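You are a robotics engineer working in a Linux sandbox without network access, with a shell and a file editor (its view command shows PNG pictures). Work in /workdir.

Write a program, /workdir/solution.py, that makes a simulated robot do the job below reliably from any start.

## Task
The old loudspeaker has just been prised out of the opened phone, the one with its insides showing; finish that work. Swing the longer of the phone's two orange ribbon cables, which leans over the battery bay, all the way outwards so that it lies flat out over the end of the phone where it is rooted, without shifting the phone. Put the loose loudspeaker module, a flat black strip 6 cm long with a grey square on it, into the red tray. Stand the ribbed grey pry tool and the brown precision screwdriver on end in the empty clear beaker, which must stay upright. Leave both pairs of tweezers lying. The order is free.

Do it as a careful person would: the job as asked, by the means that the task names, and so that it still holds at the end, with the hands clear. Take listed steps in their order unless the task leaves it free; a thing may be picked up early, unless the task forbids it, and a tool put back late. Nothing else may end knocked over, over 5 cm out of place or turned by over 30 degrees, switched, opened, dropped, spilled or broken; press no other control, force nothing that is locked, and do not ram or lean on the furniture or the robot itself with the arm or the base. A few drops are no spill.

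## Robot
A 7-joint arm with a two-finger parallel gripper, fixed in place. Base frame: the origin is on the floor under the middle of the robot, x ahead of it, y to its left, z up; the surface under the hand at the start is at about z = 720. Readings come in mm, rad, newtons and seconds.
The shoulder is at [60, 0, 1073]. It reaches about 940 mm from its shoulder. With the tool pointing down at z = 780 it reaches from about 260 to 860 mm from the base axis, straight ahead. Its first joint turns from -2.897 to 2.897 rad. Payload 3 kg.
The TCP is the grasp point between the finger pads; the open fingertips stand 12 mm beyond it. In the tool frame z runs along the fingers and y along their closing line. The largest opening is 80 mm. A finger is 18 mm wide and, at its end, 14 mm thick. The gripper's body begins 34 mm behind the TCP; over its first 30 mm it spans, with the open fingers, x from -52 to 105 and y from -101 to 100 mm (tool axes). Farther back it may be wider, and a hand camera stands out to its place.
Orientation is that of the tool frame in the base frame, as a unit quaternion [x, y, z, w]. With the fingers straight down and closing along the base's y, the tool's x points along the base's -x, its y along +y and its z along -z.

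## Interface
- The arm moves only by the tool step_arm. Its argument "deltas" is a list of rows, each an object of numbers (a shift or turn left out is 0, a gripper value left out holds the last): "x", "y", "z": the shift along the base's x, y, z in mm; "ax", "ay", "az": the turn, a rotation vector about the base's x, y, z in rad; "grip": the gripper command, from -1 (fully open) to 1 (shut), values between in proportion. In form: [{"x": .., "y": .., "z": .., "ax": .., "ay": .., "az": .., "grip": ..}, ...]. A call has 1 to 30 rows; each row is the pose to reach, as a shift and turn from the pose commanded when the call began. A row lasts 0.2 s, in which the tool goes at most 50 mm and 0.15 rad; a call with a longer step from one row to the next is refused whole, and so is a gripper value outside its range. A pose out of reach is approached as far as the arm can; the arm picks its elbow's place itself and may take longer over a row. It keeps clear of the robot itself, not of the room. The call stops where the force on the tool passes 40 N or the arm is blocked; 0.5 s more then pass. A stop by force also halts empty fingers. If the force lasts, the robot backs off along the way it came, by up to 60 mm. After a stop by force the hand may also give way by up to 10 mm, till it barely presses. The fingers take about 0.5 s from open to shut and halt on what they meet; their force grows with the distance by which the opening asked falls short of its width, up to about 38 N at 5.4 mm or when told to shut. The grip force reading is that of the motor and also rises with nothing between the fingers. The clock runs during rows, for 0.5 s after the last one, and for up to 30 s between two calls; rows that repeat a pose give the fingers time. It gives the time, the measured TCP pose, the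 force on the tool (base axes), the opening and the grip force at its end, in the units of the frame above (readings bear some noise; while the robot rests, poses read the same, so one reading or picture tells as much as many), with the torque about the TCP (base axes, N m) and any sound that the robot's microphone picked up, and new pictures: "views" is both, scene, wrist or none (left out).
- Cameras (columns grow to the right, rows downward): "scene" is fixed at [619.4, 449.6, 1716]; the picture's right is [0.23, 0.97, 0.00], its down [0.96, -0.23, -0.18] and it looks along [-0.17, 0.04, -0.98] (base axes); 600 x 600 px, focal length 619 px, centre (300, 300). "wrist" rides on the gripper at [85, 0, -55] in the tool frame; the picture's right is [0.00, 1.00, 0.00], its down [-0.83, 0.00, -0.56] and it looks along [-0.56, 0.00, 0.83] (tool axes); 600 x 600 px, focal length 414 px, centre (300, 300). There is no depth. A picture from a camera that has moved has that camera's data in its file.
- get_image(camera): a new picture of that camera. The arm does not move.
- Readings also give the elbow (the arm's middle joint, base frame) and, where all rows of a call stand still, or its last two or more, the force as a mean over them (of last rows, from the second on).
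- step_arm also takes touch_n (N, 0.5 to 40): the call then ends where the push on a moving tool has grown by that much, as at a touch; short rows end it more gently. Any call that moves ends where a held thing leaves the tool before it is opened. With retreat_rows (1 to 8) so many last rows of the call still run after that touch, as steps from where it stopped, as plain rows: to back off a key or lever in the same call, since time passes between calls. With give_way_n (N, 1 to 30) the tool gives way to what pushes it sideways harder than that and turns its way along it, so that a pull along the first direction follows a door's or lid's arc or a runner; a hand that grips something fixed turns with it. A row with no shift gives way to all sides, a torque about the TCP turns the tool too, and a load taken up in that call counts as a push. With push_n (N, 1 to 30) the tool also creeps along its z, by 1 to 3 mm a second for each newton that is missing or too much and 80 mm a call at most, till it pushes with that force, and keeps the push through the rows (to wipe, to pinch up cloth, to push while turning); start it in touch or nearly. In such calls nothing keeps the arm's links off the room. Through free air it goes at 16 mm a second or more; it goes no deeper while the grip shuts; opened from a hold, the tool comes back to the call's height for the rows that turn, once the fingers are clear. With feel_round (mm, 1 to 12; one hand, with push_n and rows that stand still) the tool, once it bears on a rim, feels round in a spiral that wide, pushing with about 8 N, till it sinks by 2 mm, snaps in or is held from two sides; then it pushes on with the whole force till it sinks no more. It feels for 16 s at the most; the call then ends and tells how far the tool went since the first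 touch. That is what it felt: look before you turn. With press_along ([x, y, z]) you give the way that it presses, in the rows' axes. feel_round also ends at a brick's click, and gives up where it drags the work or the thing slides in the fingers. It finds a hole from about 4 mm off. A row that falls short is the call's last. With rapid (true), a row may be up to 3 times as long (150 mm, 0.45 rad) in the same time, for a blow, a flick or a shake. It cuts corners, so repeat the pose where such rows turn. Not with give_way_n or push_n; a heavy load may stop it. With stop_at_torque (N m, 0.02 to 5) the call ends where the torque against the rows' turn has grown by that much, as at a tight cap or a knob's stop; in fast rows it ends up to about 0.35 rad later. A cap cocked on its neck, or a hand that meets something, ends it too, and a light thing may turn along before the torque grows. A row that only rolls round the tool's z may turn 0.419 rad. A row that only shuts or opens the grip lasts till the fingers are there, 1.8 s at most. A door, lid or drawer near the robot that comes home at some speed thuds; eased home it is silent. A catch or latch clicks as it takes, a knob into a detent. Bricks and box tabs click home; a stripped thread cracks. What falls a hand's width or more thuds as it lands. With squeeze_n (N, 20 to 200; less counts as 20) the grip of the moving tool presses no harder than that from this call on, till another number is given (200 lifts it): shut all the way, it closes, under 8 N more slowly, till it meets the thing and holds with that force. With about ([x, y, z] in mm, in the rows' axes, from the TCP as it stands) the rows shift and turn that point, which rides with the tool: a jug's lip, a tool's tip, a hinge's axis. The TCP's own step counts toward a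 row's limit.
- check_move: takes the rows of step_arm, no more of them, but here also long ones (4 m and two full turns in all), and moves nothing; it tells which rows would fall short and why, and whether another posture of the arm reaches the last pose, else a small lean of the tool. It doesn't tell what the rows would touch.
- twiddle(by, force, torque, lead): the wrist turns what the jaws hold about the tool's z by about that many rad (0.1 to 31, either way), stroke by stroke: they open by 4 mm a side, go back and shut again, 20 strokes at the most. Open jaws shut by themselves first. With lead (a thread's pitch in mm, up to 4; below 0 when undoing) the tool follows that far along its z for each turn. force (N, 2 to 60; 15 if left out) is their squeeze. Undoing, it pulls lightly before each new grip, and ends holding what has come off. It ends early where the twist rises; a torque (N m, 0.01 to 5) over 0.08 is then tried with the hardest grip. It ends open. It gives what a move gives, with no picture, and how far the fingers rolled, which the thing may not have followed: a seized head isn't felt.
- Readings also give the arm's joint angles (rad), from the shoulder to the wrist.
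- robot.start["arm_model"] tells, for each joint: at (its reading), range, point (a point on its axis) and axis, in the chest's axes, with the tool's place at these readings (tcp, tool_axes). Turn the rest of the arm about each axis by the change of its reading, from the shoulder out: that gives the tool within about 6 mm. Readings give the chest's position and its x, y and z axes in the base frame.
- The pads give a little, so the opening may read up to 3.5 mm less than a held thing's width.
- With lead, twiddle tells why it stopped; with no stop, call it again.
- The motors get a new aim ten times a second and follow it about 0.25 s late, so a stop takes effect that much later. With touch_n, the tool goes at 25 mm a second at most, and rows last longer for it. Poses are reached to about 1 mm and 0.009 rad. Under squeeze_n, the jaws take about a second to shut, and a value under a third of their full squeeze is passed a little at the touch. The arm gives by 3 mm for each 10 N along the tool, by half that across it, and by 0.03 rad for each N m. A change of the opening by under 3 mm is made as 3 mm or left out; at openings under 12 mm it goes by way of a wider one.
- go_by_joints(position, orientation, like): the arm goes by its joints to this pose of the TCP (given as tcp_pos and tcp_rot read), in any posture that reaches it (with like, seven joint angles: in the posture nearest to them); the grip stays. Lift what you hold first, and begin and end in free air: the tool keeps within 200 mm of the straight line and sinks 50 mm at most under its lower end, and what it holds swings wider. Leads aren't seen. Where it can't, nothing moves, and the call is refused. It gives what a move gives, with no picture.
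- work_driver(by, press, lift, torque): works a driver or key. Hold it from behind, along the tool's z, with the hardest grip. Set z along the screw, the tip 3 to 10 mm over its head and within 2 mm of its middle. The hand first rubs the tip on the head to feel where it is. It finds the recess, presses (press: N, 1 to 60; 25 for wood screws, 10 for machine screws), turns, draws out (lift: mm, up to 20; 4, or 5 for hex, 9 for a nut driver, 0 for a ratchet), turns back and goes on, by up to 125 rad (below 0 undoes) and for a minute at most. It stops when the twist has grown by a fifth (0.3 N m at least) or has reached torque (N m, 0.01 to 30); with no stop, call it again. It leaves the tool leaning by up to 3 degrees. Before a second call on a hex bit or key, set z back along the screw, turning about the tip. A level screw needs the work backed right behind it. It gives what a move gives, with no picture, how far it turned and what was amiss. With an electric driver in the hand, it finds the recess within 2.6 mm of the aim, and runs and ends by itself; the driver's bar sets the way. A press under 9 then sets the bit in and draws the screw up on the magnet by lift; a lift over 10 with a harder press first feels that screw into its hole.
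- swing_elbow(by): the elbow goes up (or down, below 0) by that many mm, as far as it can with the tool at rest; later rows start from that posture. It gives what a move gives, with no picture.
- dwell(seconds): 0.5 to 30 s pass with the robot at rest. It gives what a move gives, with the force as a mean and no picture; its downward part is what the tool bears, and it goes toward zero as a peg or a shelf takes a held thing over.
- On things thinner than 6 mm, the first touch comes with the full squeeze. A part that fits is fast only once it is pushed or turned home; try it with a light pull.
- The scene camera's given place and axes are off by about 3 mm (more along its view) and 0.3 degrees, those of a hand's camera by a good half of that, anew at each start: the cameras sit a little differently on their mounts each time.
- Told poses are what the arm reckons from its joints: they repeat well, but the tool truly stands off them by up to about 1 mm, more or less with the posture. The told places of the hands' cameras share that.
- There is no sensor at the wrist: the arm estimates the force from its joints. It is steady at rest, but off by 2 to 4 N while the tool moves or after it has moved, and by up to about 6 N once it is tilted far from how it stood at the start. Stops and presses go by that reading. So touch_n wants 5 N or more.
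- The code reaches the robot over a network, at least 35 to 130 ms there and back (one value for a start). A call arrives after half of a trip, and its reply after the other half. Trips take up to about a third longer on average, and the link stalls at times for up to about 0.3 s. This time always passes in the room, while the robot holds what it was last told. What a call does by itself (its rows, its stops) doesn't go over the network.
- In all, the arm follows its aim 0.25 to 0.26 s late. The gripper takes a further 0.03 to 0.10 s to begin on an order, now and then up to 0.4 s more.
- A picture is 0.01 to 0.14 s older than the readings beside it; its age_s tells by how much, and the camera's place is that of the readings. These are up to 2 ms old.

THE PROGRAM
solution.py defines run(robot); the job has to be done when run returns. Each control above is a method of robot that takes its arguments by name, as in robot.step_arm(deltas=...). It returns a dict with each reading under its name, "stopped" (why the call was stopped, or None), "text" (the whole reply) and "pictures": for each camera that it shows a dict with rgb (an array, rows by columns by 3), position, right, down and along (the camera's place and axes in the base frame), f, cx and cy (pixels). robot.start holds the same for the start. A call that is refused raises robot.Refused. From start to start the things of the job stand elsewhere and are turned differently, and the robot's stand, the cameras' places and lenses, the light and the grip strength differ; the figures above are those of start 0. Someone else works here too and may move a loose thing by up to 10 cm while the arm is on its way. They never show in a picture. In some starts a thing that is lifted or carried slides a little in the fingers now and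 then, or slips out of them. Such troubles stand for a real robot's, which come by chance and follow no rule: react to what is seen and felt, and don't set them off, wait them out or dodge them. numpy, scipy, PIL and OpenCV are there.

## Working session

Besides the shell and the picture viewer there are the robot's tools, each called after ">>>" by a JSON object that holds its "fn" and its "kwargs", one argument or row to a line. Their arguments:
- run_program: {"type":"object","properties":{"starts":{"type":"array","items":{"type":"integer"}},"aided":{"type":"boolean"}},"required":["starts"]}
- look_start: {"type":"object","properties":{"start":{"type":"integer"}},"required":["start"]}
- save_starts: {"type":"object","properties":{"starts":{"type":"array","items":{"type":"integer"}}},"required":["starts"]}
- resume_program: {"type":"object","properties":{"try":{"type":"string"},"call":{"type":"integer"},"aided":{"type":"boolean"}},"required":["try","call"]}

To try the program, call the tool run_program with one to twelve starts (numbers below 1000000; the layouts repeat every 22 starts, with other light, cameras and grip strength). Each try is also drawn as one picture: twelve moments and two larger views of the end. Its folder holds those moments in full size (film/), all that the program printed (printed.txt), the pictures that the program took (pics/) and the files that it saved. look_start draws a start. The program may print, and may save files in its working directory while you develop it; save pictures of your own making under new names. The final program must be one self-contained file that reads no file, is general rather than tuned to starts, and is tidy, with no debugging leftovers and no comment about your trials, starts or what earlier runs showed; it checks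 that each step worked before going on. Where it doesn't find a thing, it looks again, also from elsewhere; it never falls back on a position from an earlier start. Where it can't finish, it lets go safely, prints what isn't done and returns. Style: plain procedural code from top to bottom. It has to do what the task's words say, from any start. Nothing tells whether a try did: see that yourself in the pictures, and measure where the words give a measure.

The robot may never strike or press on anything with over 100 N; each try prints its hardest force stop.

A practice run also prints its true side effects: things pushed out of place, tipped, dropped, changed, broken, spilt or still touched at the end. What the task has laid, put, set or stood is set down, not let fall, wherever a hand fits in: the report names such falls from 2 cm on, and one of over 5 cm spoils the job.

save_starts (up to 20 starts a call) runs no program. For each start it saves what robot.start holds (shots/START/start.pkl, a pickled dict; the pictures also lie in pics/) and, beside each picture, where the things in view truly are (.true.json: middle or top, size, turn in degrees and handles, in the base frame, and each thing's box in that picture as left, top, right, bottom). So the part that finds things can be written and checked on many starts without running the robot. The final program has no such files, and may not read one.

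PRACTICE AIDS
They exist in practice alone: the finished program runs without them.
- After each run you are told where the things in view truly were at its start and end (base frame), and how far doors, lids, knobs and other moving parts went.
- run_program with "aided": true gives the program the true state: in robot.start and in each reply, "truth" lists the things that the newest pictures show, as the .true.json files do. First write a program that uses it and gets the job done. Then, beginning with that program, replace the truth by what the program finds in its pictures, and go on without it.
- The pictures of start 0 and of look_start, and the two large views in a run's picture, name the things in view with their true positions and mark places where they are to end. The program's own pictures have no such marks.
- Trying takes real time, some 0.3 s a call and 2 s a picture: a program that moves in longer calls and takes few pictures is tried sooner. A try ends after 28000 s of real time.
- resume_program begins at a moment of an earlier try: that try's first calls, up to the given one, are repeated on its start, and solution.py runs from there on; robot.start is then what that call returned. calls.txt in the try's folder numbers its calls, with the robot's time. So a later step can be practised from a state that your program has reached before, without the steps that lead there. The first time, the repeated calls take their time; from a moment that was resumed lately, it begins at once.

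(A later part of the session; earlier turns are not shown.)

```bash
cd /workdir && cat dev/e_plan.py dev/y_debug.py
```

```text
# ---------------------------------------------------------------- choosing poses

def gaps(job, points):
    """How far points are from the beaker, the tray, bulky things, those if very tall, and flat things."""
    height = points[..., 2] - TABLE
    radius = np.linalg.norm((points - job.beaker.place)[..., :2], axis=-1)
    wall = np.interp(height, (0, BEAKER_HEIGHT), (BEAKER_FOOT, BEAKER_RADIUS)) - 2
    bulky = distance_on(job.bulky, points)
    sideways = (np.maximum(radius - BEAKER_RADIUS, wall - radius), np.abs(outside(TRAY, job.tray, points) + 4) - 4,
                bulky, bulky, distance_on(job.flat, points))
    tops = (BEAKER_HEIGHT, TRAY_HEIGHT, BULKY_HEIGHT, 160, 9)
    return np.stack([np.where((side > 0) & (height > top), np.hypot(side, height - top), np.maximum(side, height - top))
                     for side, top in zip(sideways, tops)], -1)


def crowding(least_gaps):
    """The cost of coming that near to each kind of thing."""
    return (np.maximum(0, [10, 8, 7, 0, 2] - least_gaps) ** 2 * [0.15, 0.12, 0.08, 0.0002, 0.15]).sum(-1)


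def cheapest(job, options, load_margin=0.0):
    """Of options with poses, an opening and a cost, the best that the arm reaches with hand, load and forearm clear.

    Places that were tried before cost more, so that a step that failed is done differently the next time.
    """
    repeats = (np.linalg.norm(np.array([option.poses[0][0] for option in options])[:, None] - job.tried, axis=2) < 7).sum(1)
    for option, count in zip(options, repeats):
        option.cost += 2.0 * count
    options = sorted(options, key=lambda option: option.cost)
    best, best_cost = None, 15.0 + 2.0 * repeats.max()
    for first in range(0, len(options), 150):
        batch = [option for option in options[first:first + 150] if option.cost < best_cost]
        if not batch:
            break
        places, frames = (np.array([[pose[k] for pose in option.poses] for option in batch]) for k in (0, 1))
        to_base = np.swapaxes(frames, 2, 3)
        hands = np.array([hand_shape(option.opening) for option in batch])
        least = gaps(job, places[:, :, None] + hands[:, None] @ to_base).min((1, 2))
        if len(job.load):
            least = np.minimum(least, gaps(job, places[:, :1, None] + job.load @ to_base[:, :1]).min((1, 2)) - load_margin)
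        over_table = (places[:, :, None] + HAND_BODY @ to_base)[..., 2].min((1, 2)) - TABLE
        costs = [option.cost for option in batch] + crowding(least) + 0.3 * np.maximum(0, 8 - over_table) ** 2
        hopeful = np.flatnonzero(costs < best_cost)
        if not len(hopeful):
            continue
        joints, reached = postures(job, places[hopeful].reshape(-1, 3), frames[hopeful].reshape(-1, 3, 3))
        elbow, wrist, flange = np.moveaxis(forward(job, joints)[2][:, (3, 5, 6)], 1, 0)
        arm = np.stack([flange] + [wrist + (elbow - wrist) * share for share in (0, 0.15, 0.3, 0.5)], 1)
        arm = (arm[:, :, None] + 65 * np.vstack([np.eye(3), -np.eye(3)])).reshape(len(hopeful), -1, 3)
        leaps = np.abs(np.diff(joints.reshape(len(hopeful), -1, 7), axis=1)).max((1, 2), initial=0)
        costs = (costs[hopeful] + crowding(gaps(job, arm).min(1) - [10, 10, 10, 10, 20])
                 + 99 * (~reached.reshape(len(hopeful), -1).all(1) | (leaps > 3.0)))
        if costs.min() < best_cost:
            best, best_cost = batch[hopeful[costs.argmin()]], costs.min()
            best.total, best.least = best_cost, least[hopeful[costs.argmin()]]
    check(best, "there is no room for the hand")
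    job.tried = np.vstack([job.tried, best.poses[0][0]])
    return best


def carried(pose, thing, to):
    """The pose after moving along with a thing from one place and heading to another."""
    spin = turn(UP * (to.heading - thing.heading))
    return to.place + spin @ (pose[0] - thing.place), spin @ pose[1]


def grasp_pose(spot, frame, opening, height):
    """The pose with the fingertips on the table in which the pads meet a thing of that height at the spot."""
    lowest = (hand_shape(opening)[:2 * len(FINGER)] @ frame[2]).min()
    pad = PAD @ frame.T
    miss = np.abs(pad[:, 2] - lowest - height)
    contact = pad[miss < miss.min() + 0.7].mean(0)
    return spot - [contact[0], contact[1], lowest], frame


def speaker_grasps(thing):
    """Ways to take the loudspeaker by its edges; only a nearly upright hand fits into the tray."""
    options = []
    for quarter, skew, lean in product(range(4), (0, -0.12, 0.12, -0.25, 0.25), np.arange(-0.87, 0.6, 0.087)):
        if quarter % 2 and skew:
            continue
        width, holds = (59.0, (0,)) if quarter % 2 else (SPEAKER.width, SPEAKER.holds)
        opening = width + 14 + 25 * abs(skew)
        frame = hand_axes(thing.heading + quarter * np.pi / 2 + skew, lean)
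        place = grasp_pose(thing.place, frame, opening, SPEAKER.middle)[0]
        options += [SimpleNamespace(poses=[(place + hold * level(thing.heading), frame)], opening=opening, width=width,
                                    cost=0.03 * abs(hold) + 2 * abs(lean) + 4 * abs(skew) + quarter % 2,
                                    final=abs(lean) < 0.36) for hold in holds]
    return options


def tool_grasps(shape, thing, draw=0.0):
    """Ways to take a tool, then drawing it back; only a slanting hold near its top can stand it in the beaker."""
    along = level(thing.heading)
    options = []
    for side, lean, roll in product((0, np.pi), np.arange(-0.87, 0.6, 0.087), np.arange(-5, 6) * 0.047):
        opening = shape.width + max(7.5, 13 - 50 * abs(roll))
        bite = shape.middle - (opening / 2 + 14) * abs(roll)
        if bite < 1.2:
            continue
        frame = hand_axes(thing.heading + side, lean, roll)
        place = grasp_pose(thing.place, frame, opening, shape.middle)[0]
        forwards = np.arcsin(frame[:, 2] @ along)
        for hold in shape.holds:
            final = hold <= shape.top and forwards > 0.5 and bite > 4
            cost = 0.4 * (shape.middle - bite) + (3 * abs(forwards - 0.76) + 0.05 * (hold - shape.holds[0]) if final
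                                     else abs(lean) + 0.01 * abs(hold + 15))
            poses = [(place + hold * along, frame)]
            if draw:
                poses.append((place + (hold - draw) * along + (1 + 15 * abs(roll)) * UP,
                              hand_axes(thing.heading + side, lean, 1.6 * roll)))
            options.append(SimpleNamespace(poses=poses, opening=opening, width=shape.width, cost=cost, final=final))
    return options


def grasps(job, shape, thing):
    """Ways to take a thing; the pry tool is drawn out from under whatever lies on its blade."""
    if shape is SPEAKER:
        return speaker_grasps(thing)
    blade = thing.place + np.outer((55, 65, 75), level(thing.heading))
    return tool_grasps(shape, thing, 24.0 if shape is PRY and distance_on(job.flat, blade).min() < 14 else 0.0)


def choose_free_spot(job, shape, thing, grasp):
    """A pose that lays the held thing on bare wood, where a final grasp has room."""
    spots = grid(thing.place, 330, 15.0).reshape(-1, 3)
    spots = spots[(distance_on(job.flat, spots) > 12) & (gaps(job, spots)[:, 0] > 40) & (outside(TRAY, job.tray, spots) > 40)]
    u0, u1, v0, v1 = outline(shape)
    footprint = block((u0, u1), (v0, v1), (0, 0), 5)
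    regrasp = min(grasps(job, shape, thing), key=lambda option: (not option.final, option.cost)).poses[0]
    options = []
    for twist in np.arange(-np.pi, np.pi, np.pi / 12):
        room = distance_on(job.flat, spots[:, None] + footprint @ turn(UP * (thing.heading + twist)).T).min(1)
        costs = 0.012 * np.maximum(0, 26 - room) ** 2 + 0.004 * np.linalg.norm(spots - thing.place, axis=1) + 0.3 * abs(twist)
        for k in np.flatnonzero(room > 4):
            to = SimpleNamespace(place=spots[k], heading=thing.heading + twist)
            options.append(SimpleNamespace(poses=[carried(grasp.poses[0], thing, to), carried(regrasp, thing, to)],
                                           opening=grasp.width + 14, cost=costs[k], place=to.place))
    check(options, "there is no free spot on the table")
    return cheapest(job, options)


def choose_spot_in_tray(job, thing, grasp):
    """A pose that lays the held loudspeaker on the tray's floor."""
    options = []
    for along, across, twist in product((0, -25, 25, -55, 55), (0, -25, 25, -50, 50), np.arange(0, 2 * np.pi, np.pi / 12)):
        spot = job.tray.place + turn(UP * job.tray.heading) @ [along, across, TRAY_FLOOR]
        place, frame = carried(grasp.poses[0], thing, SimpleNamespace(place=spot, heading=job.tray.heading + twist))
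        aside = np.linalg.norm(turn_between(job.frame, frame))
        for tilt in (0, 0.15, 0.3):
            tilted = turn(np.cross(level(bearing(spot - job.shoulder)), UP) * tilt) @ frame
            lowest = (np.vstack([job.load, hand_shape(grasp.width)]) @ tilted[2]).min()
            options.append(SimpleNamespace(poses=[(np.array([*place[:2], spot[2] - lowest]), tilted)], place=spot,
                                           opening=grasp.width + 12,
                                           cost=0.006 * np.hypot(along, across) + 0.1 * aside + 10 * tilt))
    return cheapest(job, options, load_margin=10.0)


def choose_spot_in_beaker(job, foot, down):
    """A pose that holds the tool on end in the beaker, leaning a little away from the hand.

    The tool's lower end and its direction are given in the tool frame.
    """
    taken = job.beaker.place + np.vstack([np.zeros((0, 3)), *job.stood.values()])
    across = UP - down[2] * down
    across /= np.linalg.norm(across)
    own = np.column_stack([down, across, np.cross(down, across)])
    options = []
    for heading, tilt in product(np.arange(0, 2 * np.pi, np.pi / 12), (0.08, 0.16, 0.24)):
        ahead = level(heading)
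        left = np.cross(UP, ahead)
        frame = turn(left * tilt) @ np.column_stack([-UP, ahead, -left]) @ own.T
        aside = np.linalg.norm(turn_between(job.frame, frame))
        for back, side, drop in product((4, 11, 18), (0, -15, 15) if len(taken) else (0,), (0, 4, 8, 11, 14, 17, 24)):
            spot = job.beaker.place - back * ahead + side * left + (BEAKER_FLOOR + drop) * UP
            shaft = spot + np.outer((0, 40, 80, 120), ahead * tilt)
            near = np.linalg.norm((taken[:, None] - shaft)[..., :2], axis=2).min(initial=99)
            cost = 0.4 * drop + 0.02 * back + 0.1 * aside + 0.03 * max(0, 17 - near) ** 2
            options.append(SimpleNamespace(poses=[(spot - frame @ foot, frame)], cost=cost, drop=drop, place=spot,
                                           opening=20.0))
    return cheapest(job, options, load_margin=5.0)


def cable_point(phone, angle, radius):
    """A point of the straight cable when it stands at that angle from lying flat outwards."""
    own = np.stack([np.cos(angle), 0.15 + 0.12 * np.cos(angle), np.sin(angle)], -1) * np.expand_dims(radius, -1)
    return phone.place + (HINGE + own) @ turn(UP * phone.heading).T


def sweep_pose(phone, degrees, radius, lean, roll, spin, last_spin):
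    """The pose of the shut fingers at a point of the sweep. They start out slanting and end upright."""
    share = np.clip((150 - degrees) / 75, 0, 1)
    frame = (hand_axes(phone.heading + np.pi, -lean * (1 - share), roll * (1 - share))
             @ turn(UP * (spin + (last_spin - spin) * share)))
    return cable_point(phone, np.radians(degrees), radius) - 12 * frame[:, 2], frame


def choose_sweep(job, phone):
    """Poses that slip the fingertips under the cable's free end, swing it over and smooth it down."""
    arc = [(165, 102), (162, 89)] + [(a, np.interp(a, (0, 30, 90, 160), (46, 55, 72, 76))) for a in range(160, 0, -6)]
    arc.append((1, 46))
    options = []
    for lean, roll, spin, extra in product((0.7, 0.58, 0.46, 0.34), (0, -0.2, 0.2, -0.4, 0.4), (0, -0.4, 0.4, -0.8, 0.8),
                                           (0, -0.5, 0.5, -1.0, 1.0)):
        hand = lean, roll, spin, spin + extra
        options.append(SimpleNamespace(poses=[sweep_pose(phone, *arc[k], *hand) for k in (0, 2, 5, 9, 14, 22, -1)],
                                       cost=10 * (0.7 - lean) + 4 * abs(roll) + 2.5 * abs(spin) + 0.5 * abs(extra),
                                       opening=0.0, hand=hand))
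    hand = cheapest(job, options).hand
    return [sweep_pose(phone, *station, *hand) for station in arc]


# ---- development logging (never part of the final program)
import pickle as _pk, time as _tm, traceback as _tb
np.set_printoptions(precision=1, suppress=True, linewidth=200)
_log = open("log.txt", "w"); _J = [None]; _views = []
_NAMES = {"opened phone": "wide orange flat cable", "loudspeaker": "old loudspeaker module", "screwdriver": "precision screwdriver",
          "pry tool": "ribbed pry tool", "beaker": "clear water beaker", "red tray": "red job tray"}
def _say(*a):
    print("%5.0f" % (_J[0].reply["clock"] if _J[0] else 0), *a, file=_log, flush=True)
def _wrap(name, after):
    f = globals()[name]
    def g(*a, **k):
        try:
            r = f(*a, **k)
        except RuntimeError as e:
            _say("  !", name, e); raise
        try: after(r, *a, **k)
        except Exception: _say(_tb.format_exc())
        return r
    globals()[name] = g
_note = note
def note(job, reply):
    _J[0] = job; _note(job, reply)
    if reply.get("stopped") and "as much as was asked" not in reply["stopped"]: _say("  STOP", reply["stopped"][:150], job.place, job.opening, reply["ft_force"])
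_last = {}
def take(job, camera):
    r = job.robot.get_image(camera=camera); pic = r["pictures"][camera]
    job.truth = {t["name"]: t for t in r.get("truth") or []}
    for n in _NAMES.values():
        if n in job.truth:
            t = job.truth[n]; now = (t["centre"], t.get("yaw"), t.get("tilt"), t.get("now"))
            if n in _last and (np.abs(np.subtract(now[0], _last[n][0])).max() > 2.5): _say("    truth", n, now, t.get("foot_top_z"))
            if n not in _last or np.abs(np.subtract(now[0], _last[n][0])).max() > 2.5: _last[n] = now
    view = read_picture(job, pic, camera)
    view.number = len(_views)
    _views.append(dict(camera=camera, pic=pic, truth=r.get("truth"), place=job.place, frame=job.frame, opening=job.opening, load=job.load, camera_error=job.camera_error, clock=job.reply["clock"]))
    return view
def _err(job, shape, thing):
    t = job.truth.get(_NAMES[shape.name])
    if not t or shape is PHONE: return ""
    c = np.array(t["centre"]) - (5 * level(np.radians(t["yaw"] + 180)) if shape is DRIVER else 0)
    return "err %s" % own_coordinates(thing, c)[:2]
def _search(r, view, shape, centre, half, count=1):
    _say("  search", shape.name, "v%d" % view.number, "scene" if half > 400 else "wrist", " ".join("%.2f" % t.score for t in r), r[0].place[:2], "%.0f" % np.degrees(r[0].heading), _err(_J[0], shape, r[0]))
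_wrap("search", _search)
_wrap("confirm", lambda r, job, shape, thing: _say("  confirm", shape.name, "v%d %.2f" % (job.view.number, r.score), own_coordinates(thing, r.place)[:2], "%.3f" % (r.heading - thing.heading), _err(job, shape, r)))
_wrap("cheapest", lambda r, job, *a, **k: _say("  plan %.1f" % r.total, np.minimum(r.least, 99), "z", np.round(r.poses[0][1][:, 2] * 100).astype(int), "roll %.2f" % r.poses[0][1][2, 1], r.poses[0][0],
      {k: np.round(np.array(v, float), 2).tolist() for k, v in vars(r).items() if k in ("final", "drop", "hand", "opening")}))
_wrap("lower", lambda r, job, place, beyond: _say("  lower %.1f" % r, "touch" if job.reply["stopped"] else "free", job.reply["ft_force"]))
_wrap("grip", lambda r, job, opening: _say("  grip", opening, "->", job.opening, job.reply["grasp_force"]))
_wrap("cable_angle", lambda r, job, shape: _say("  cable %.1f" % r, "v%d" % (len(_views) - 1), job.truth.get("wide orange flat cable", {}).get("now")))
_wrap("standing", lambda r, view, shape, beaker: _say("  standing", shape.name, "v%d %.2f" % (view.number, r.score), (r.axis[-1] - beaker.place)[:2], (r.axis[0] - beaker.place)[:2]))
for _n in ("survey", "swing_cable", "stow_speaker", "stand_tool", "put_back", "free_hand", "check_cable", "check_speaker", "check_tool"):
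    _wrap(_n, lambda r, *a, _n=_n: _say(_n, "done", "cpu %.0f" % _tm.process_time()))
    globals()[_n].__name__ = _n
_run = run
def run(robot):
    g = robot.go_by_joints
    def gj(**k):
        _say("  go_by_joints", _J[0].joints, np.array(k["like"]), _J[0].place, np.array(k["position"])); return g(**k)
    try: robot.go_by_joints = gj
    except Exception: pass
    try: _run(robot)
    finally:
        for v in _views:
            v["pic"] = dict(v["pic"]); v["pic"]["png"] = cv2.imencode(".png", v["pic"].pop("rgb"))[1]
        _pk.dump(_views, open("views.pkl", "wb"))
```

```bash
cd /workdir && cat dev/f_steps.py
```

```text
# ---------------------------------------------------------------- the steps

def confirm(job, shape, thing):
    """The thing as the hand camera sees it from close by, which must be where it was."""
    job.view = take(job, "wrist")
    seen = trace(job.view, shape, refine(job.view, shape, thing))
    check(seen.score > 0.6 * shape.least and np.linalg.norm(seen.place - thing.place) < 7
          and abs(seen.heading - thing.heading) < 0.08, f"the {shape.name} is not where it was")
    return seen


def swing_cable(job, shape):
    job.phone = locate(job, shape, job.phone.place)
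    job.flat = chart_flat(job, shape, job.phone)
    poses = choose_sweep(job, job.phone)
    travel(job, poses[0][0] + 60 * UP, poses[0][1], opening=0.0)
    confirm(job, shape, job.phone)
    check(move(job, *poses[0], pace=8.0), "the fingers did not get to the cable")
    way = [pose for a, b in zip(poses, poses[1:]) for pose in line(a, b, 8.0)]
    check(follow(job, way[:-4]), "the fingers were stopped on their way round")
    follow(job, [pose for a, b in zip(way[-5:], way[-4:]) for pose in line(a, b, 1.5)], touch_n=6)
    move(job, job.place + 40 * UP, pace=10.0)


def cable_angle(job, shape):
    """The angle in degrees by which the long cable stands up from lying flat outwards, seen from its side."""
    check(look(job, cable_point(job.phone, 0.0, 30.0), 230, across=job.phone.heading), "the cable is out of sight")
    phone = search(job.view, shape, job.phone.place, 130)[0]
    check(phone.score > shape.least, f"the {shape.name} does not show")
    job.phone = phone
    angles, radii = np.meshgrid(np.arange(-14, 171, 1.0), np.arange(30, 86, 2.0), indexing="ij")
    layers = sample(job.view, cable_point(phone, np.radians(angles), radii))
    orange = ((layers[..., 1] > 0.2) & (layers[..., 2] < 0.05)).mean(1)
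    return angles[orange > orange.max() - 0.1, 0].mean()


def check_cable(job, shape):
    check(cable_angle(job, shape) < 7, "the cable does not lie flat")


def pick_up(job, shape, thing, grasp):
    """Takes the thing and lifts it a little; returns it and the grasp as they were just before."""
    travel(job, grasp.poses[0][0] + 60 * UP, grasp.poses[0][1], grasp.opening)
    seen = confirm(job, shape, thing)
    grasp.poses = [carried(pose, thing, seen) for pose in grasp.poses]
    place, frame = grasp.poses[0]
    move(job, place + 60 * UP, frame)
    check(lower(job, place, 4.0) < 2.5, "the fingers met something above the table")
    move(job, job.place + 0.5 * UP)
    grip(job, 0.0)
    check(abs(job.opening - grasp.width + 1.0) < 4.5, f"the fingers did not close on the {shape.name}")
    u0, u1, v0, v1 = outline(shape)
    body = block((u0, u1), (v0, v1), (0, 2 * shape.middle), 8) @ turn(UP * seen.heading).T
    job.load, job.width = (seen.place + body - job.place) @ job.frame, job.opening
    grasp.poses[0] = job.place, job.frame
    for place, frame in grasp.poses[1:]:
        check(move(job, place, frame, pace=4.0), f"the {shape.name} is caught")
    job.origin = job.place, job.frame
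    move(job, job.place + 25 * UP, pace=6.0)
    return seen


def let_go(job, opening):
    """Opens the fingers and lifts the hand straight off."""
    job.load, job.width = np.zeros((0, 3)), 0.0
    grip(job, opening)
    move(job, job.place + 30 * UP, pace=6.0)


def lay_down(job, place, frame):
    travel(job, place + 30 * UP, frame)
    check(lower(job, place, 8.0) < 8, "something is in the way where it was to be laid")
    move(job, job.place + 0.5 * UP)
    let_go(job, job.width + 13)


def fetch(job, shape):
    """Gets the thing into a final grasp, by way of a free spot on the table if it lies awkwardly."""
    for detour in (3.0, 7.0, 9.0):
        thing = locate(job, shape, job.hints.pop(shape.name, None))
        job.flat = chart_flat(job, shape, thing)
        options = grasps(job, shape, thing)
        for option in options:
            option.cost += 0 if option.final else detour
        grasp = cheapest(job, options)
        thing = pick_up(job, shape, thing, grasp)
        if grasp.final:
            return thing, grasp
        spot = choose_free_spot(job, shape, thing, grasp)
        lay_down(job, *spot.poses[0])
        job.hints[shape.name] = spot.place
    raise RuntimeError(f"no good hold on the {shape.name}")


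def stow_speaker(job, shape):
    thing, grasp = fetch(job, shape)
    job.tray = locate(job, TRAY, job.tray.place)
    job.flat = NOTHING
    lay_down(job, *choose_spot_in_tray(job, thing, grasp).poses[0])


def check_speaker(job, shape):
    job.tray = locate(job, TRAY, job.tray.place)
    seen = search(job.view, shape, job.tray.place, 110)[0]
    check(seen.score > shape.least and outside(TRAY, job.tray, seen.place) < -10, f"the {shape.name} is not in the tray")


def stand_tool(job, shape):
    thing, grasp = fetch(job, shape)
    place, frame = grasp.poses[0]
    down = level(thing.heading) @ frame
    foot = (thing.place + shape.middle * UP - place) @ frame + outline(shape)[1] * down
    job.flat = NOTHING
    for _ in range(3):
        job.beaker = locate(job, BEAKER, job.beaker.place)
        spot = choose_spot_in_beaker(job, foot, down)
        place, frame = spot.poses[0]
        travel(job, place + (BEAKER_HEIGHT + 15 - spot.drop) * UP, frame)
        if lower(job, place, 0.0 if spot.drop else 6.0) < 20 - spot.drop:
            let_go(job, spot.opening)
            return
    raise RuntimeError(f"the {shape.name} does not go down into the beaker")


def check_tool(job, shape):
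    """Looks into the beaker, from above and if need be from two sides."""
    job.stood.pop(shape.name, None)
    job.beaker = locate(job, BEAKER, job.beaker.place)
    seen = standing(job.view, shape, job.beaker)
    for across in (0.0, np.pi / 2):
        if seen.score < STANDING and look(job, job.beaker.place + 50 * UP, 220, across=across):
            seen = standing(job.view, shape, job.beaker)
    check(seen.score >= STANDING, f"the {shape.name} does not stand in the beaker")
    job.stood[shape.name] = seen.axis - job.beaker.place


def put_back(job):
    lay_down(job, *job.origin)


def free_hand(job):
    """Sets down what is still held right where the hand is, and opens the fingers."""
    if job.width:
        job.width = 0.0
        lower(job, np.array([*job.place[:2], TABLE + 12]), 0.0)
    let_go(job, min(max(job.opening + 6, 22.0), 80.0))


def succeeds(job, action, *arguments):
    """Runs an action, and tells its trouble if there is any."""
    try:
        action(job, *arguments)
    except (RuntimeError, job.robot.Refused) as trouble:
        print(f"{action.__name__}: {trouble}")
        return False
    return True


def accomplish(job, shape, step, verify):
    """Tries a step until its result is seen to hold."""
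    for _ in range(4):
        if succeeds(job, survey) and not succeeds(job, step, shape):
            if job.opening < job.width - 4:
                job.width = 0.0
            if not (job.width and succeeds(job, put_back)):
                succeeds(job, free_hand)
        if job.phone and succeeds(job, verify, shape):
            return True
    return False


def run(robot):
    model = {key: np.array(value, float) for key, value in robot.start["arm_model"].items()}
    chest = np.array(robot.start["chest position"], float)
    camera = robot.start["pictures"]["scene"]
    eye, sight = np.array(camera["position"], float), np.array(camera["along"], float)
    job = SimpleNamespace(robot=robot, model=model, chest=chest, shoulder=chest + model["point"][1],
                          middle=eye + sight * (TABLE - eye[2]) / sight[2], scene_shift=np.zeros(3),
                          camera_error=np.zeros(3), beaker=None, phone=None, load=np.zeros((0, 3)), width=0.0,
                          hints={}, stood={}, tried=np.zeros((0, 3)))
    note(job, robot.start)
    job.camera_error = camera_error(job, robot.start["pictures"]["wrist"])
    steps = (("lay the ribbon cable out flat", PHONE, swing_cable, check_cable),
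             ("put the loudspeaker into the tray", SPEAKER, stow_speaker, check_speaker),
             ("stand the screwdriver in the beaker", DRIVER, stand_tool, check_tool),
             ("stand the pry tool in the beaker", PRY, stand_tool, check_tool))
    for _, shape, step, verify in steps:
        accomplish(job, shape, step, verify)
    undone = [title for title, shape, step, verify in steps
              if not (job.phone and succeeds(job, verify, shape) or accomplish(job, shape, step, verify))]
    move(job, raised(job, job.place, job.frame))
    print("Not done: " + "; ".join(undone) if undone else "All done.")
```

```bash
cd /workdir && cat tmp/sum.sh tmp/views.py; grep -n -i "cable\|phone" runs/010_start3/log.txt | head -60
```

```text
#!/bin/bash
# sum.sh RUN : troubles and key numbers per start
cd /workdir/runs
for d in $(ls -d $1_start* | sort -V); do
  echo "== $d t=$(tail -1 $d/log.txt | awk '{print $1}') $(grep -c go_by $d/log.txt)gj low[$(grep ' lower' $d/log.txt | awk '{printf "%s ", $3}')] stand[$(grep ' standing' $d/log.txt | sed -E 's/.*standing (.).* v[0-9]+ ([0-9.]+).*/\1\2/' | tr '\n' ' ')] cab[$(grep '  cable' $d/log.txt | awk '{printf "%s/%s ", $3,$5}')] $(grep -h -E 'All done|Not done' $d/printed.txt)"
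  grep -E "  ! |STOP|Error" $d/log.txt | cut -c1-150
done
import sys,pickle,cv2,numpy as np
def load(run):
    V=pickle.load(open(f'runs/{run}/views.pkl','rb'))
    for v in V: v['pic']['rgb']=cv2.imdecode(v['pic']['png'],1)
    return V
if __name__=='__main__':
    ims=[]
    for a in sys.argv[1:]:
        run,ids=a.split(':'); V=load(run)
        for i in ids.split(','):
            im=V[int(i)]['pic']['rgb'][...,::-1].copy(); cv2.putText(im,f'{run} v{i}',(5,18),0,0.55,(255,0,255),2); ims.append(im)
    n=min(3,len(ims))
    while len(ims)%n: ims.append(ims[0]*0)
    cv2.imwrite('tmp/a.png',np.vstack([np.hstack(ims[i:i+n]) for i in range(0,len(ims),n)]))
4:   14   search opened phone v0 scene 0.77 [398.  530.8] 269 
6:   21   search opened phone v2 wrist 0.78 [396.3 534.5] 268 
8:   28   confirm opened phone v3 0.74 [1.4 0.7] -0.008 
9:   44 swing_cable done cpu 15
10:   51     truth wide orange flat cable ([426.0, 466.0, 727.0], None, None, -0.0) None
11:   51   search opened phone v4 wrist 0.24 [395.2 532.6] 267 
12:   51   ! cable_angle the opened phone does not show
13:   51   ! check_cable the opened phone does not show
16:   54   search opened phone v5 scene 0.83 [397.8 531.1] 268 
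18:   66   search opened phone v6 wrist 0.83 [394.9 532.9] 268 
20:   78   confirm opened phone v7 0.77 [-0.8  2.1] -0.004 
21:   94 swing_cable done cpu 28
22:  101   search opened phone v8 wrist 0.24 [395.3 532.5] 267 
23:  101   ! cable_angle the opened phone does not show
24:  101   ! check_cable the opened phone does not show
27:  104   search opened phone v9 scene 0.83 [397.9 531.1] 268 
29:  116   search opened phone v10 wrist 0.83 [395. 533.] 268 
31:  127   confirm opened phone v11 0.81 [-1.  2.] 0.007 
32:  143 swing_cable done cpu 41
33:  150   search opened phone v12 wrist 0.22 [395.2 532.5] 267 
34:  150   ! cable_angle the opened phone does not show
35:  150   ! check_cable the opened phone does not show
38:  153   search opened phone v13 scene 0.83 [397.9 531.1] 268 
40:  167   search opened phone v14 wrist 0.83 [395.1 533.1] 268 
42:  178   confirm opened phone v15 0.72 [-0.5  2. ] 0.000 
43:  194 swing_cable done cpu 56
44:  201   search opened phone v16 wrist 0.23 [395.1 532.4] 267 
45:  201   ! cable_angle the opened phone does not show
46:  201   ! check_cable the opened phone does not show
49:  205   search opened phone v17 scene 0.83 [397.8 531.1] 268 
71:  276   search opened phone v22 scene 0.83 [397.  532.2] 268 
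100:  375   search opened phone v30 scene 0.83 [397. 532.] 268 
128:  504   search opened phone v37 wrist 0.25 [395.4 532.5] 267 
129:  504   ! cable_angle the opened phone does not show
130:  504   ! check_cable the opened phone does not show
133:  508   search opened phone v38 scene 0.83 [397.  532.2] 268 
135:  521   search opened phone v39 wrist 0.83 [395.  532.8] 268 
137:  532   confirm opened phone v40 0.80 [-0.9  2.1] 0.006 
138:  548 swing_cable done cpu 136
139:  555   search opened phone v41 wrist 0.23 [395.7 532.7] 267 
140:  555   ! cable_angle the opened phone does not show
141:  555   ! check_cable the opened phone does not show
144:  558   search opened phone v42 scene 0.83 [396.9 532.1] 268 
146:  570   search opened phone v43 wrist 0.83 [394.3 532.9] 268 
148:  581   confirm opened phone v44 0.77 [-0.7  2.7] -0.008 
149:  597 swing_cable done cpu 149
150:  604   search opened phone v45 wrist 0.22 [395.1 532.6] 267 
151:  604   ! cable_angle the opened phone does not show
152:  604   ! check_cable the opened phone does not show
155:  607   search opened phone v46 scene 0.83 [397.  532.2] 268 
157:  620   search opened phone v47 wrist 0.83 [394.6 532.9] 268 
159:  631   confirm opened phone v48 0.81 [-0.6  2.6] 0.009 
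160:  646 swing_cable done cpu 163
161:  653   search opened phone v49 wrist 0.22 [395.1 532.6] 267 
162:  653   ! cable_angle the opened phone does not show
163:  653   ! check_cable the opened phone does not show
166:  656   search opened phone v50 scene 0.83 [397.  532.1] 268 
168:  670   search opened phone v51 wrist 0.83 [394.9 533.5] 268 
170:  680   confirm opened phone v52 0.78 [0. 2.] -0.010 
171:  697 swing_cable done cpu 177
```

```bash
cd /workdir && cat runs/010_start4/log.txt; cat runs/010_start4/printed.txt
```

```text
    4   search red tray v0 scene 0.99 [656.8 231.6] 4 err [4.4 3. ]
    4   search beaker v0 scene 0.96 [622.3 494.4] 0 err [4.7 2.6]
   13   search beaker v1 wrist 0.93 [626.1 499.4] 0 err [ 0.9 -2.4]
   13   search opened phone v0 scene 0.66 [397.4 435.3] 268 
   13 survey done cpu 11
   21   search opened phone v2 wrist 0.79 [395.8 433.6] 268 
   21   plan 0.3 [ 55.2  29.5  26.9 -16.8  10.6] z [ -2 -64 -76] roll 0.00 [428.  489.6 762.6] {'opening': 0.0, 'hand': [0.7, 0.0, 0.0, -0.5]}
   30   confirm opened phone v3 0.74 [0.9 1.3] -0.005 
   47 swing_cable done cpu 14
   52     truth wide orange flat cable ([426.0, 366.0, 727.0], None, None, 1.5) None
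   52   search opened phone v4 wrist 0.79 [398.7 434.1] 269 
   52   cable -2.0 v4 1.5
   52 check_cable done cpu 15
   59   search red tray v5 scene 0.99 [661.2 237. ] 185 err [0.3 2. ]
   59   search beaker v5 scene 0.96 [626.  499.3] 0 err [ 1.  -2.3]
   59   search opened phone v5 scene 0.83 [397.3 435.9] 268 
   59 survey done cpu 23
   59   search loudspeaker v5 scene 0.90 0.37 0.36 [537.9 452.4] 0 err [-1.  -2.4]
   75   search loudspeaker v6 wrist 0.94 [538.2 450.7] 0 err [-1.2 -0.7]
   75   plan 0.3 [11.4 24.  62.5 62.5 30.8] z [   9    0 -100] roll 0.00 [537.6 450.7 732.7] {'opening': 35.0, 'final': 1.0}
   85   confirm loudspeaker v7 0.66 [-2.4 -0.4] -0.001 err [ 1.2 -0.3]
   92   lower 0.3 touch [-2.2, -0.9, 2.0]
   94   grip 0.0 -> 19.8 38.0
  101     truth old loudspeaker module ([665.0, 211.0, 991.0], -171.0, 22, None) [979.0, 1004.0]
  101   search red tray v8 wrist 0.99 [660.5 236.9] 4 err [ 0.3 -1.9]
  101   plan 0.0 [99.   8.4 65.5 52.5 99. ] z [   0   -9 -100] roll -0.01 [660.9 237.7 736.1] {'opening': 33.0}
  110   lower 0.8 touch [-2.2, -2.5, 2.8]
  112   grip 32.8 -> 32.8 0.1
  114 stow_speaker done cpu 29
  117     truth old loudspeaker module ([661.0, 236.0, 726.0], -176.0, 0, None) [724.0, 727.0]
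  117   search red tray v9 wrist 0.95 [660.6 236.7] 5 err [ 0.3 -1.7]
  117   search loudspeaker v9 wrist 0.94 [661.1 236.7] 274 err [ 0.7 -0.2]
  117 check_speaker done cpu 31
  124   search red tray v10 scene 0.97 [661.2 236.9] 185 err [0.3 1.8]
  124   search beaker v10 scene 0.96 [626.  499.3] 0 err [ 1.  -2.3]
  124   search opened phone v10 scene 0.84 [397.4 435.9] 268 
  124 survey done cpu 39
  124   search screwdriver v10 scene 0.62 0.30 0.27 [440.6 591.6] 145 err [-2.3 -0.9]
  142   search screwdriver v11 wrist 0.54 [440.2 589.1] 145 err [-1.2 -3.2]
  142   plan 5.4 [ 43.6  99.    8.5 -23.6   1.6] z [ 14  19 -97] roll -0.23 [460.9 575.3 737. ] {'opening': 17.5, 'final': 0.0}
  149   confirm screwdriver v12 0.63 [ 0.5 -0. ] 0.002 err [-0.7  0.8]
  156   lower 0.6 touch [0.3, -0.9, 0.6]
  158   grip 0.0 -> 8.4 37.7
  159   plan 0.8 [99.  99.  99.  99.  12.9] z [ 23   3 -97] roll -0.24 [308.5 522.2 737.4] {'opening': 24.0}
  171   lower 0.0 touch [-1.5, -3.0, 0.7]
  173   grip 21.4 -> 21.2 0.0
  178     truth precision screwdriver ([307.0, 552.0, 726.0], -82.0, 1, None) [719.0, 734.0]
  178   search screwdriver v13 wrist 0.54 [305.5 548.5] 101 err [-1.9 -1.9]
  178   plan 0.2 [99.  99.  99.  99.  12.6] z [ -8  64 -77] roll -0.00 [314.2 507.4 735. ] {'opening': 23.0, 'final': 1.0}
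  187   confirm screwdriver v14 0.61 [0.8 1.5] 0.009 err [-1.8 -0. ]
  194   lower 0.3 touch [-1.8, 0.3, 0.5]
  196   grip 0.0 -> 8.6 37.9
  204     truth precision screwdriver ([626.0, 536.0, 923.0], -172.0, 31, None) [895.0, 951.0]
  204   search beaker v15 wrist 0.96 [629.1 498.4] 0 err [-2.1 -1.4]
  204   plan 7.1 [ 5.2 85.5 71.4 11.2 99. ] z [-42  42 -80] roll -0.00 [625.5 501.3 830.8] {'drop': 8.0, 'opening': 20.0}
  218   lower -0.1 free [-2.5, -0.1, -0.4]
  219   grip 20.0 -> 19.7 0.1
  221 stand_tool done cpu 52
  225     truth precision screwdriver ([620.0, 504.0, 776.0], 144.0, 71, None) [722.0, 829.0]
  225   search beaker v16 wrist 0.89 [629.1 497. ] 0 err [-2.1 -0. ]
  225   standing screwdriver v16 0.64 [4.8 0.1] [-23.2  16.4]
  225 check_tool done cpu 53
  231   search red tray v17 scene 0.97 [661.2 236.8] 185 err [0.4 1.8]
  231   search beaker v17 scene 0.93 [625.9 499.6] 0 err [ 1.1 -2.6]
  231   search opened phone v17 scene 0.84 [397.3 435.8] 268 
  231 survey done cpu 60
  231   search pry tool v17 scene 0.82 0.82 0.47 [400.9 637.5] 531 err [-0.4  2.5]
  247   search pry tool v18 wrist 0.81 [401.6 636. ] 171 err [0.4 1. ]
  247   plan 3.8 [ 98.5  99.    5.6 -10.    1.5] z [   9    3 -100] roll -0.05 [414.7 633.5 733.8] {'opening': 19.65, 'final': 0.0}
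  252   confirm pry tool v19 0.78 [ 0.5 -0.1] 0.002 err [-0.4  1.2]
  258   lower 0.3 touch [-0.7, -1.1, 2.0]
  260   grip 0.0 -> 7.7 38.3
  264   plan 1.0 [99.  99.  99.  99.  13.7] z [  6  -8 -99] roll -0.05 [297.3 502.5 734. ] {'opening': 23.0}
  275   lower 0.1 touch [-2.6, 1.1, 0.8]
  278   grip 20.7 -> 20.6 0.1
  282     truth ribbed pry tool ([297.0, 516.0, 724.0], 96.0, 0, None) [720.0, 729.0]
  282   search pry tool v20 wrist 0.72 [298.2 517.1] 96 err [-1.   1.3]
  282   plan 2.3 [99.  99.  99.  99.  -1.5] z [ -6  57 -82] roll 0.00 [303.9 461.8 735. ] {'opening': 22.0, 'final': 1.0}
  292   confirm pry tool v21 0.73 [0.7 1.6] 0.003 err [-1.4  0. ]
  299   lower 0.2 touch [-2.3, -1.3, 1.1]
  301   grip 0.0 -> 7.9 38.1
  309     truth ribbed pry tool ([637.0, 533.0, 923.0], 5.0, 27, None) [894.0, 952.0]
  309   search beaker v22 wrist 0.91 [628.7 498.2] 0 err [-1.7 -1.2]
  309   plan 1.0 [ 7.7 75.3 85.2 22.  99. ] z [-54  54 -64] roll 0.00 [621.2 485.  857.3] {'drop': 0.0, 'opening': 20.0}
  315   go_by_joints [ 0.1  1.   0.8  1.   0.2  1.5 -1.7] [ 0.5  0.9  0.   1.   0.8  1.6 -2. ] [ 620.5  484.8 1068.1] [ 621.2  485.  1068.7]
  327   lower 0.3 touch [-2.8, 0.5, 1.8]
  328   grip 20.0 -> 19.9 0.1
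  330 stand_tool done cpu 71
  335     truth ribbed pry tool ([604.0, 500.0, 801.0], -45.0, 74, None) [723.0, 878.0]
  335   search beaker v23 wrist 0.59 [626.6 498.2] 0 err [ 0.4 -1.2]
  335   standing pry tool v23 0.46 [ -5.3 -14.5] [-31.2  24.2]
  335 check_tool done cpu 73
  340   search opened phone v24 wrist 0.78 [398.8 434.1] 269 
  340   cable -1.0 v24 1.5
  340 check_cable done cpu 74
  343   search red tray v25 wrist 0.95 [663.6 236.2] 4 err [-2.6 -1. ]
  343   search loudspeaker v25 wrist 0.93 [661.7 237.3] 275 err [ 1.2 -0.8]
  343 check_speaker done cpu 76
  346   search beaker v26 wrist 0.83 [628.6 498.8] 0 err [-1.6 -1.8]
  346   standing screwdriver v26 0.64 [-0.2  0.2] [-21.9  18.1]
  346 check_tool done cpu 77
  349   search beaker v27 wrist 0.85 [629.1 499. ] 0 err [-2.1 -2. ]
  349   standing pry tool v27 0.76 [-5.4 -9.7] [-34.5  15. ]
  349 check_tool done cpu 79
All done.
```

```bash
cd /workdir && python3 tmp/views.py 010_start3:4,6 010_start4:4 010_start5:4 010_start6:4 010_start7:4 && echo ok
```

```text
ok
```

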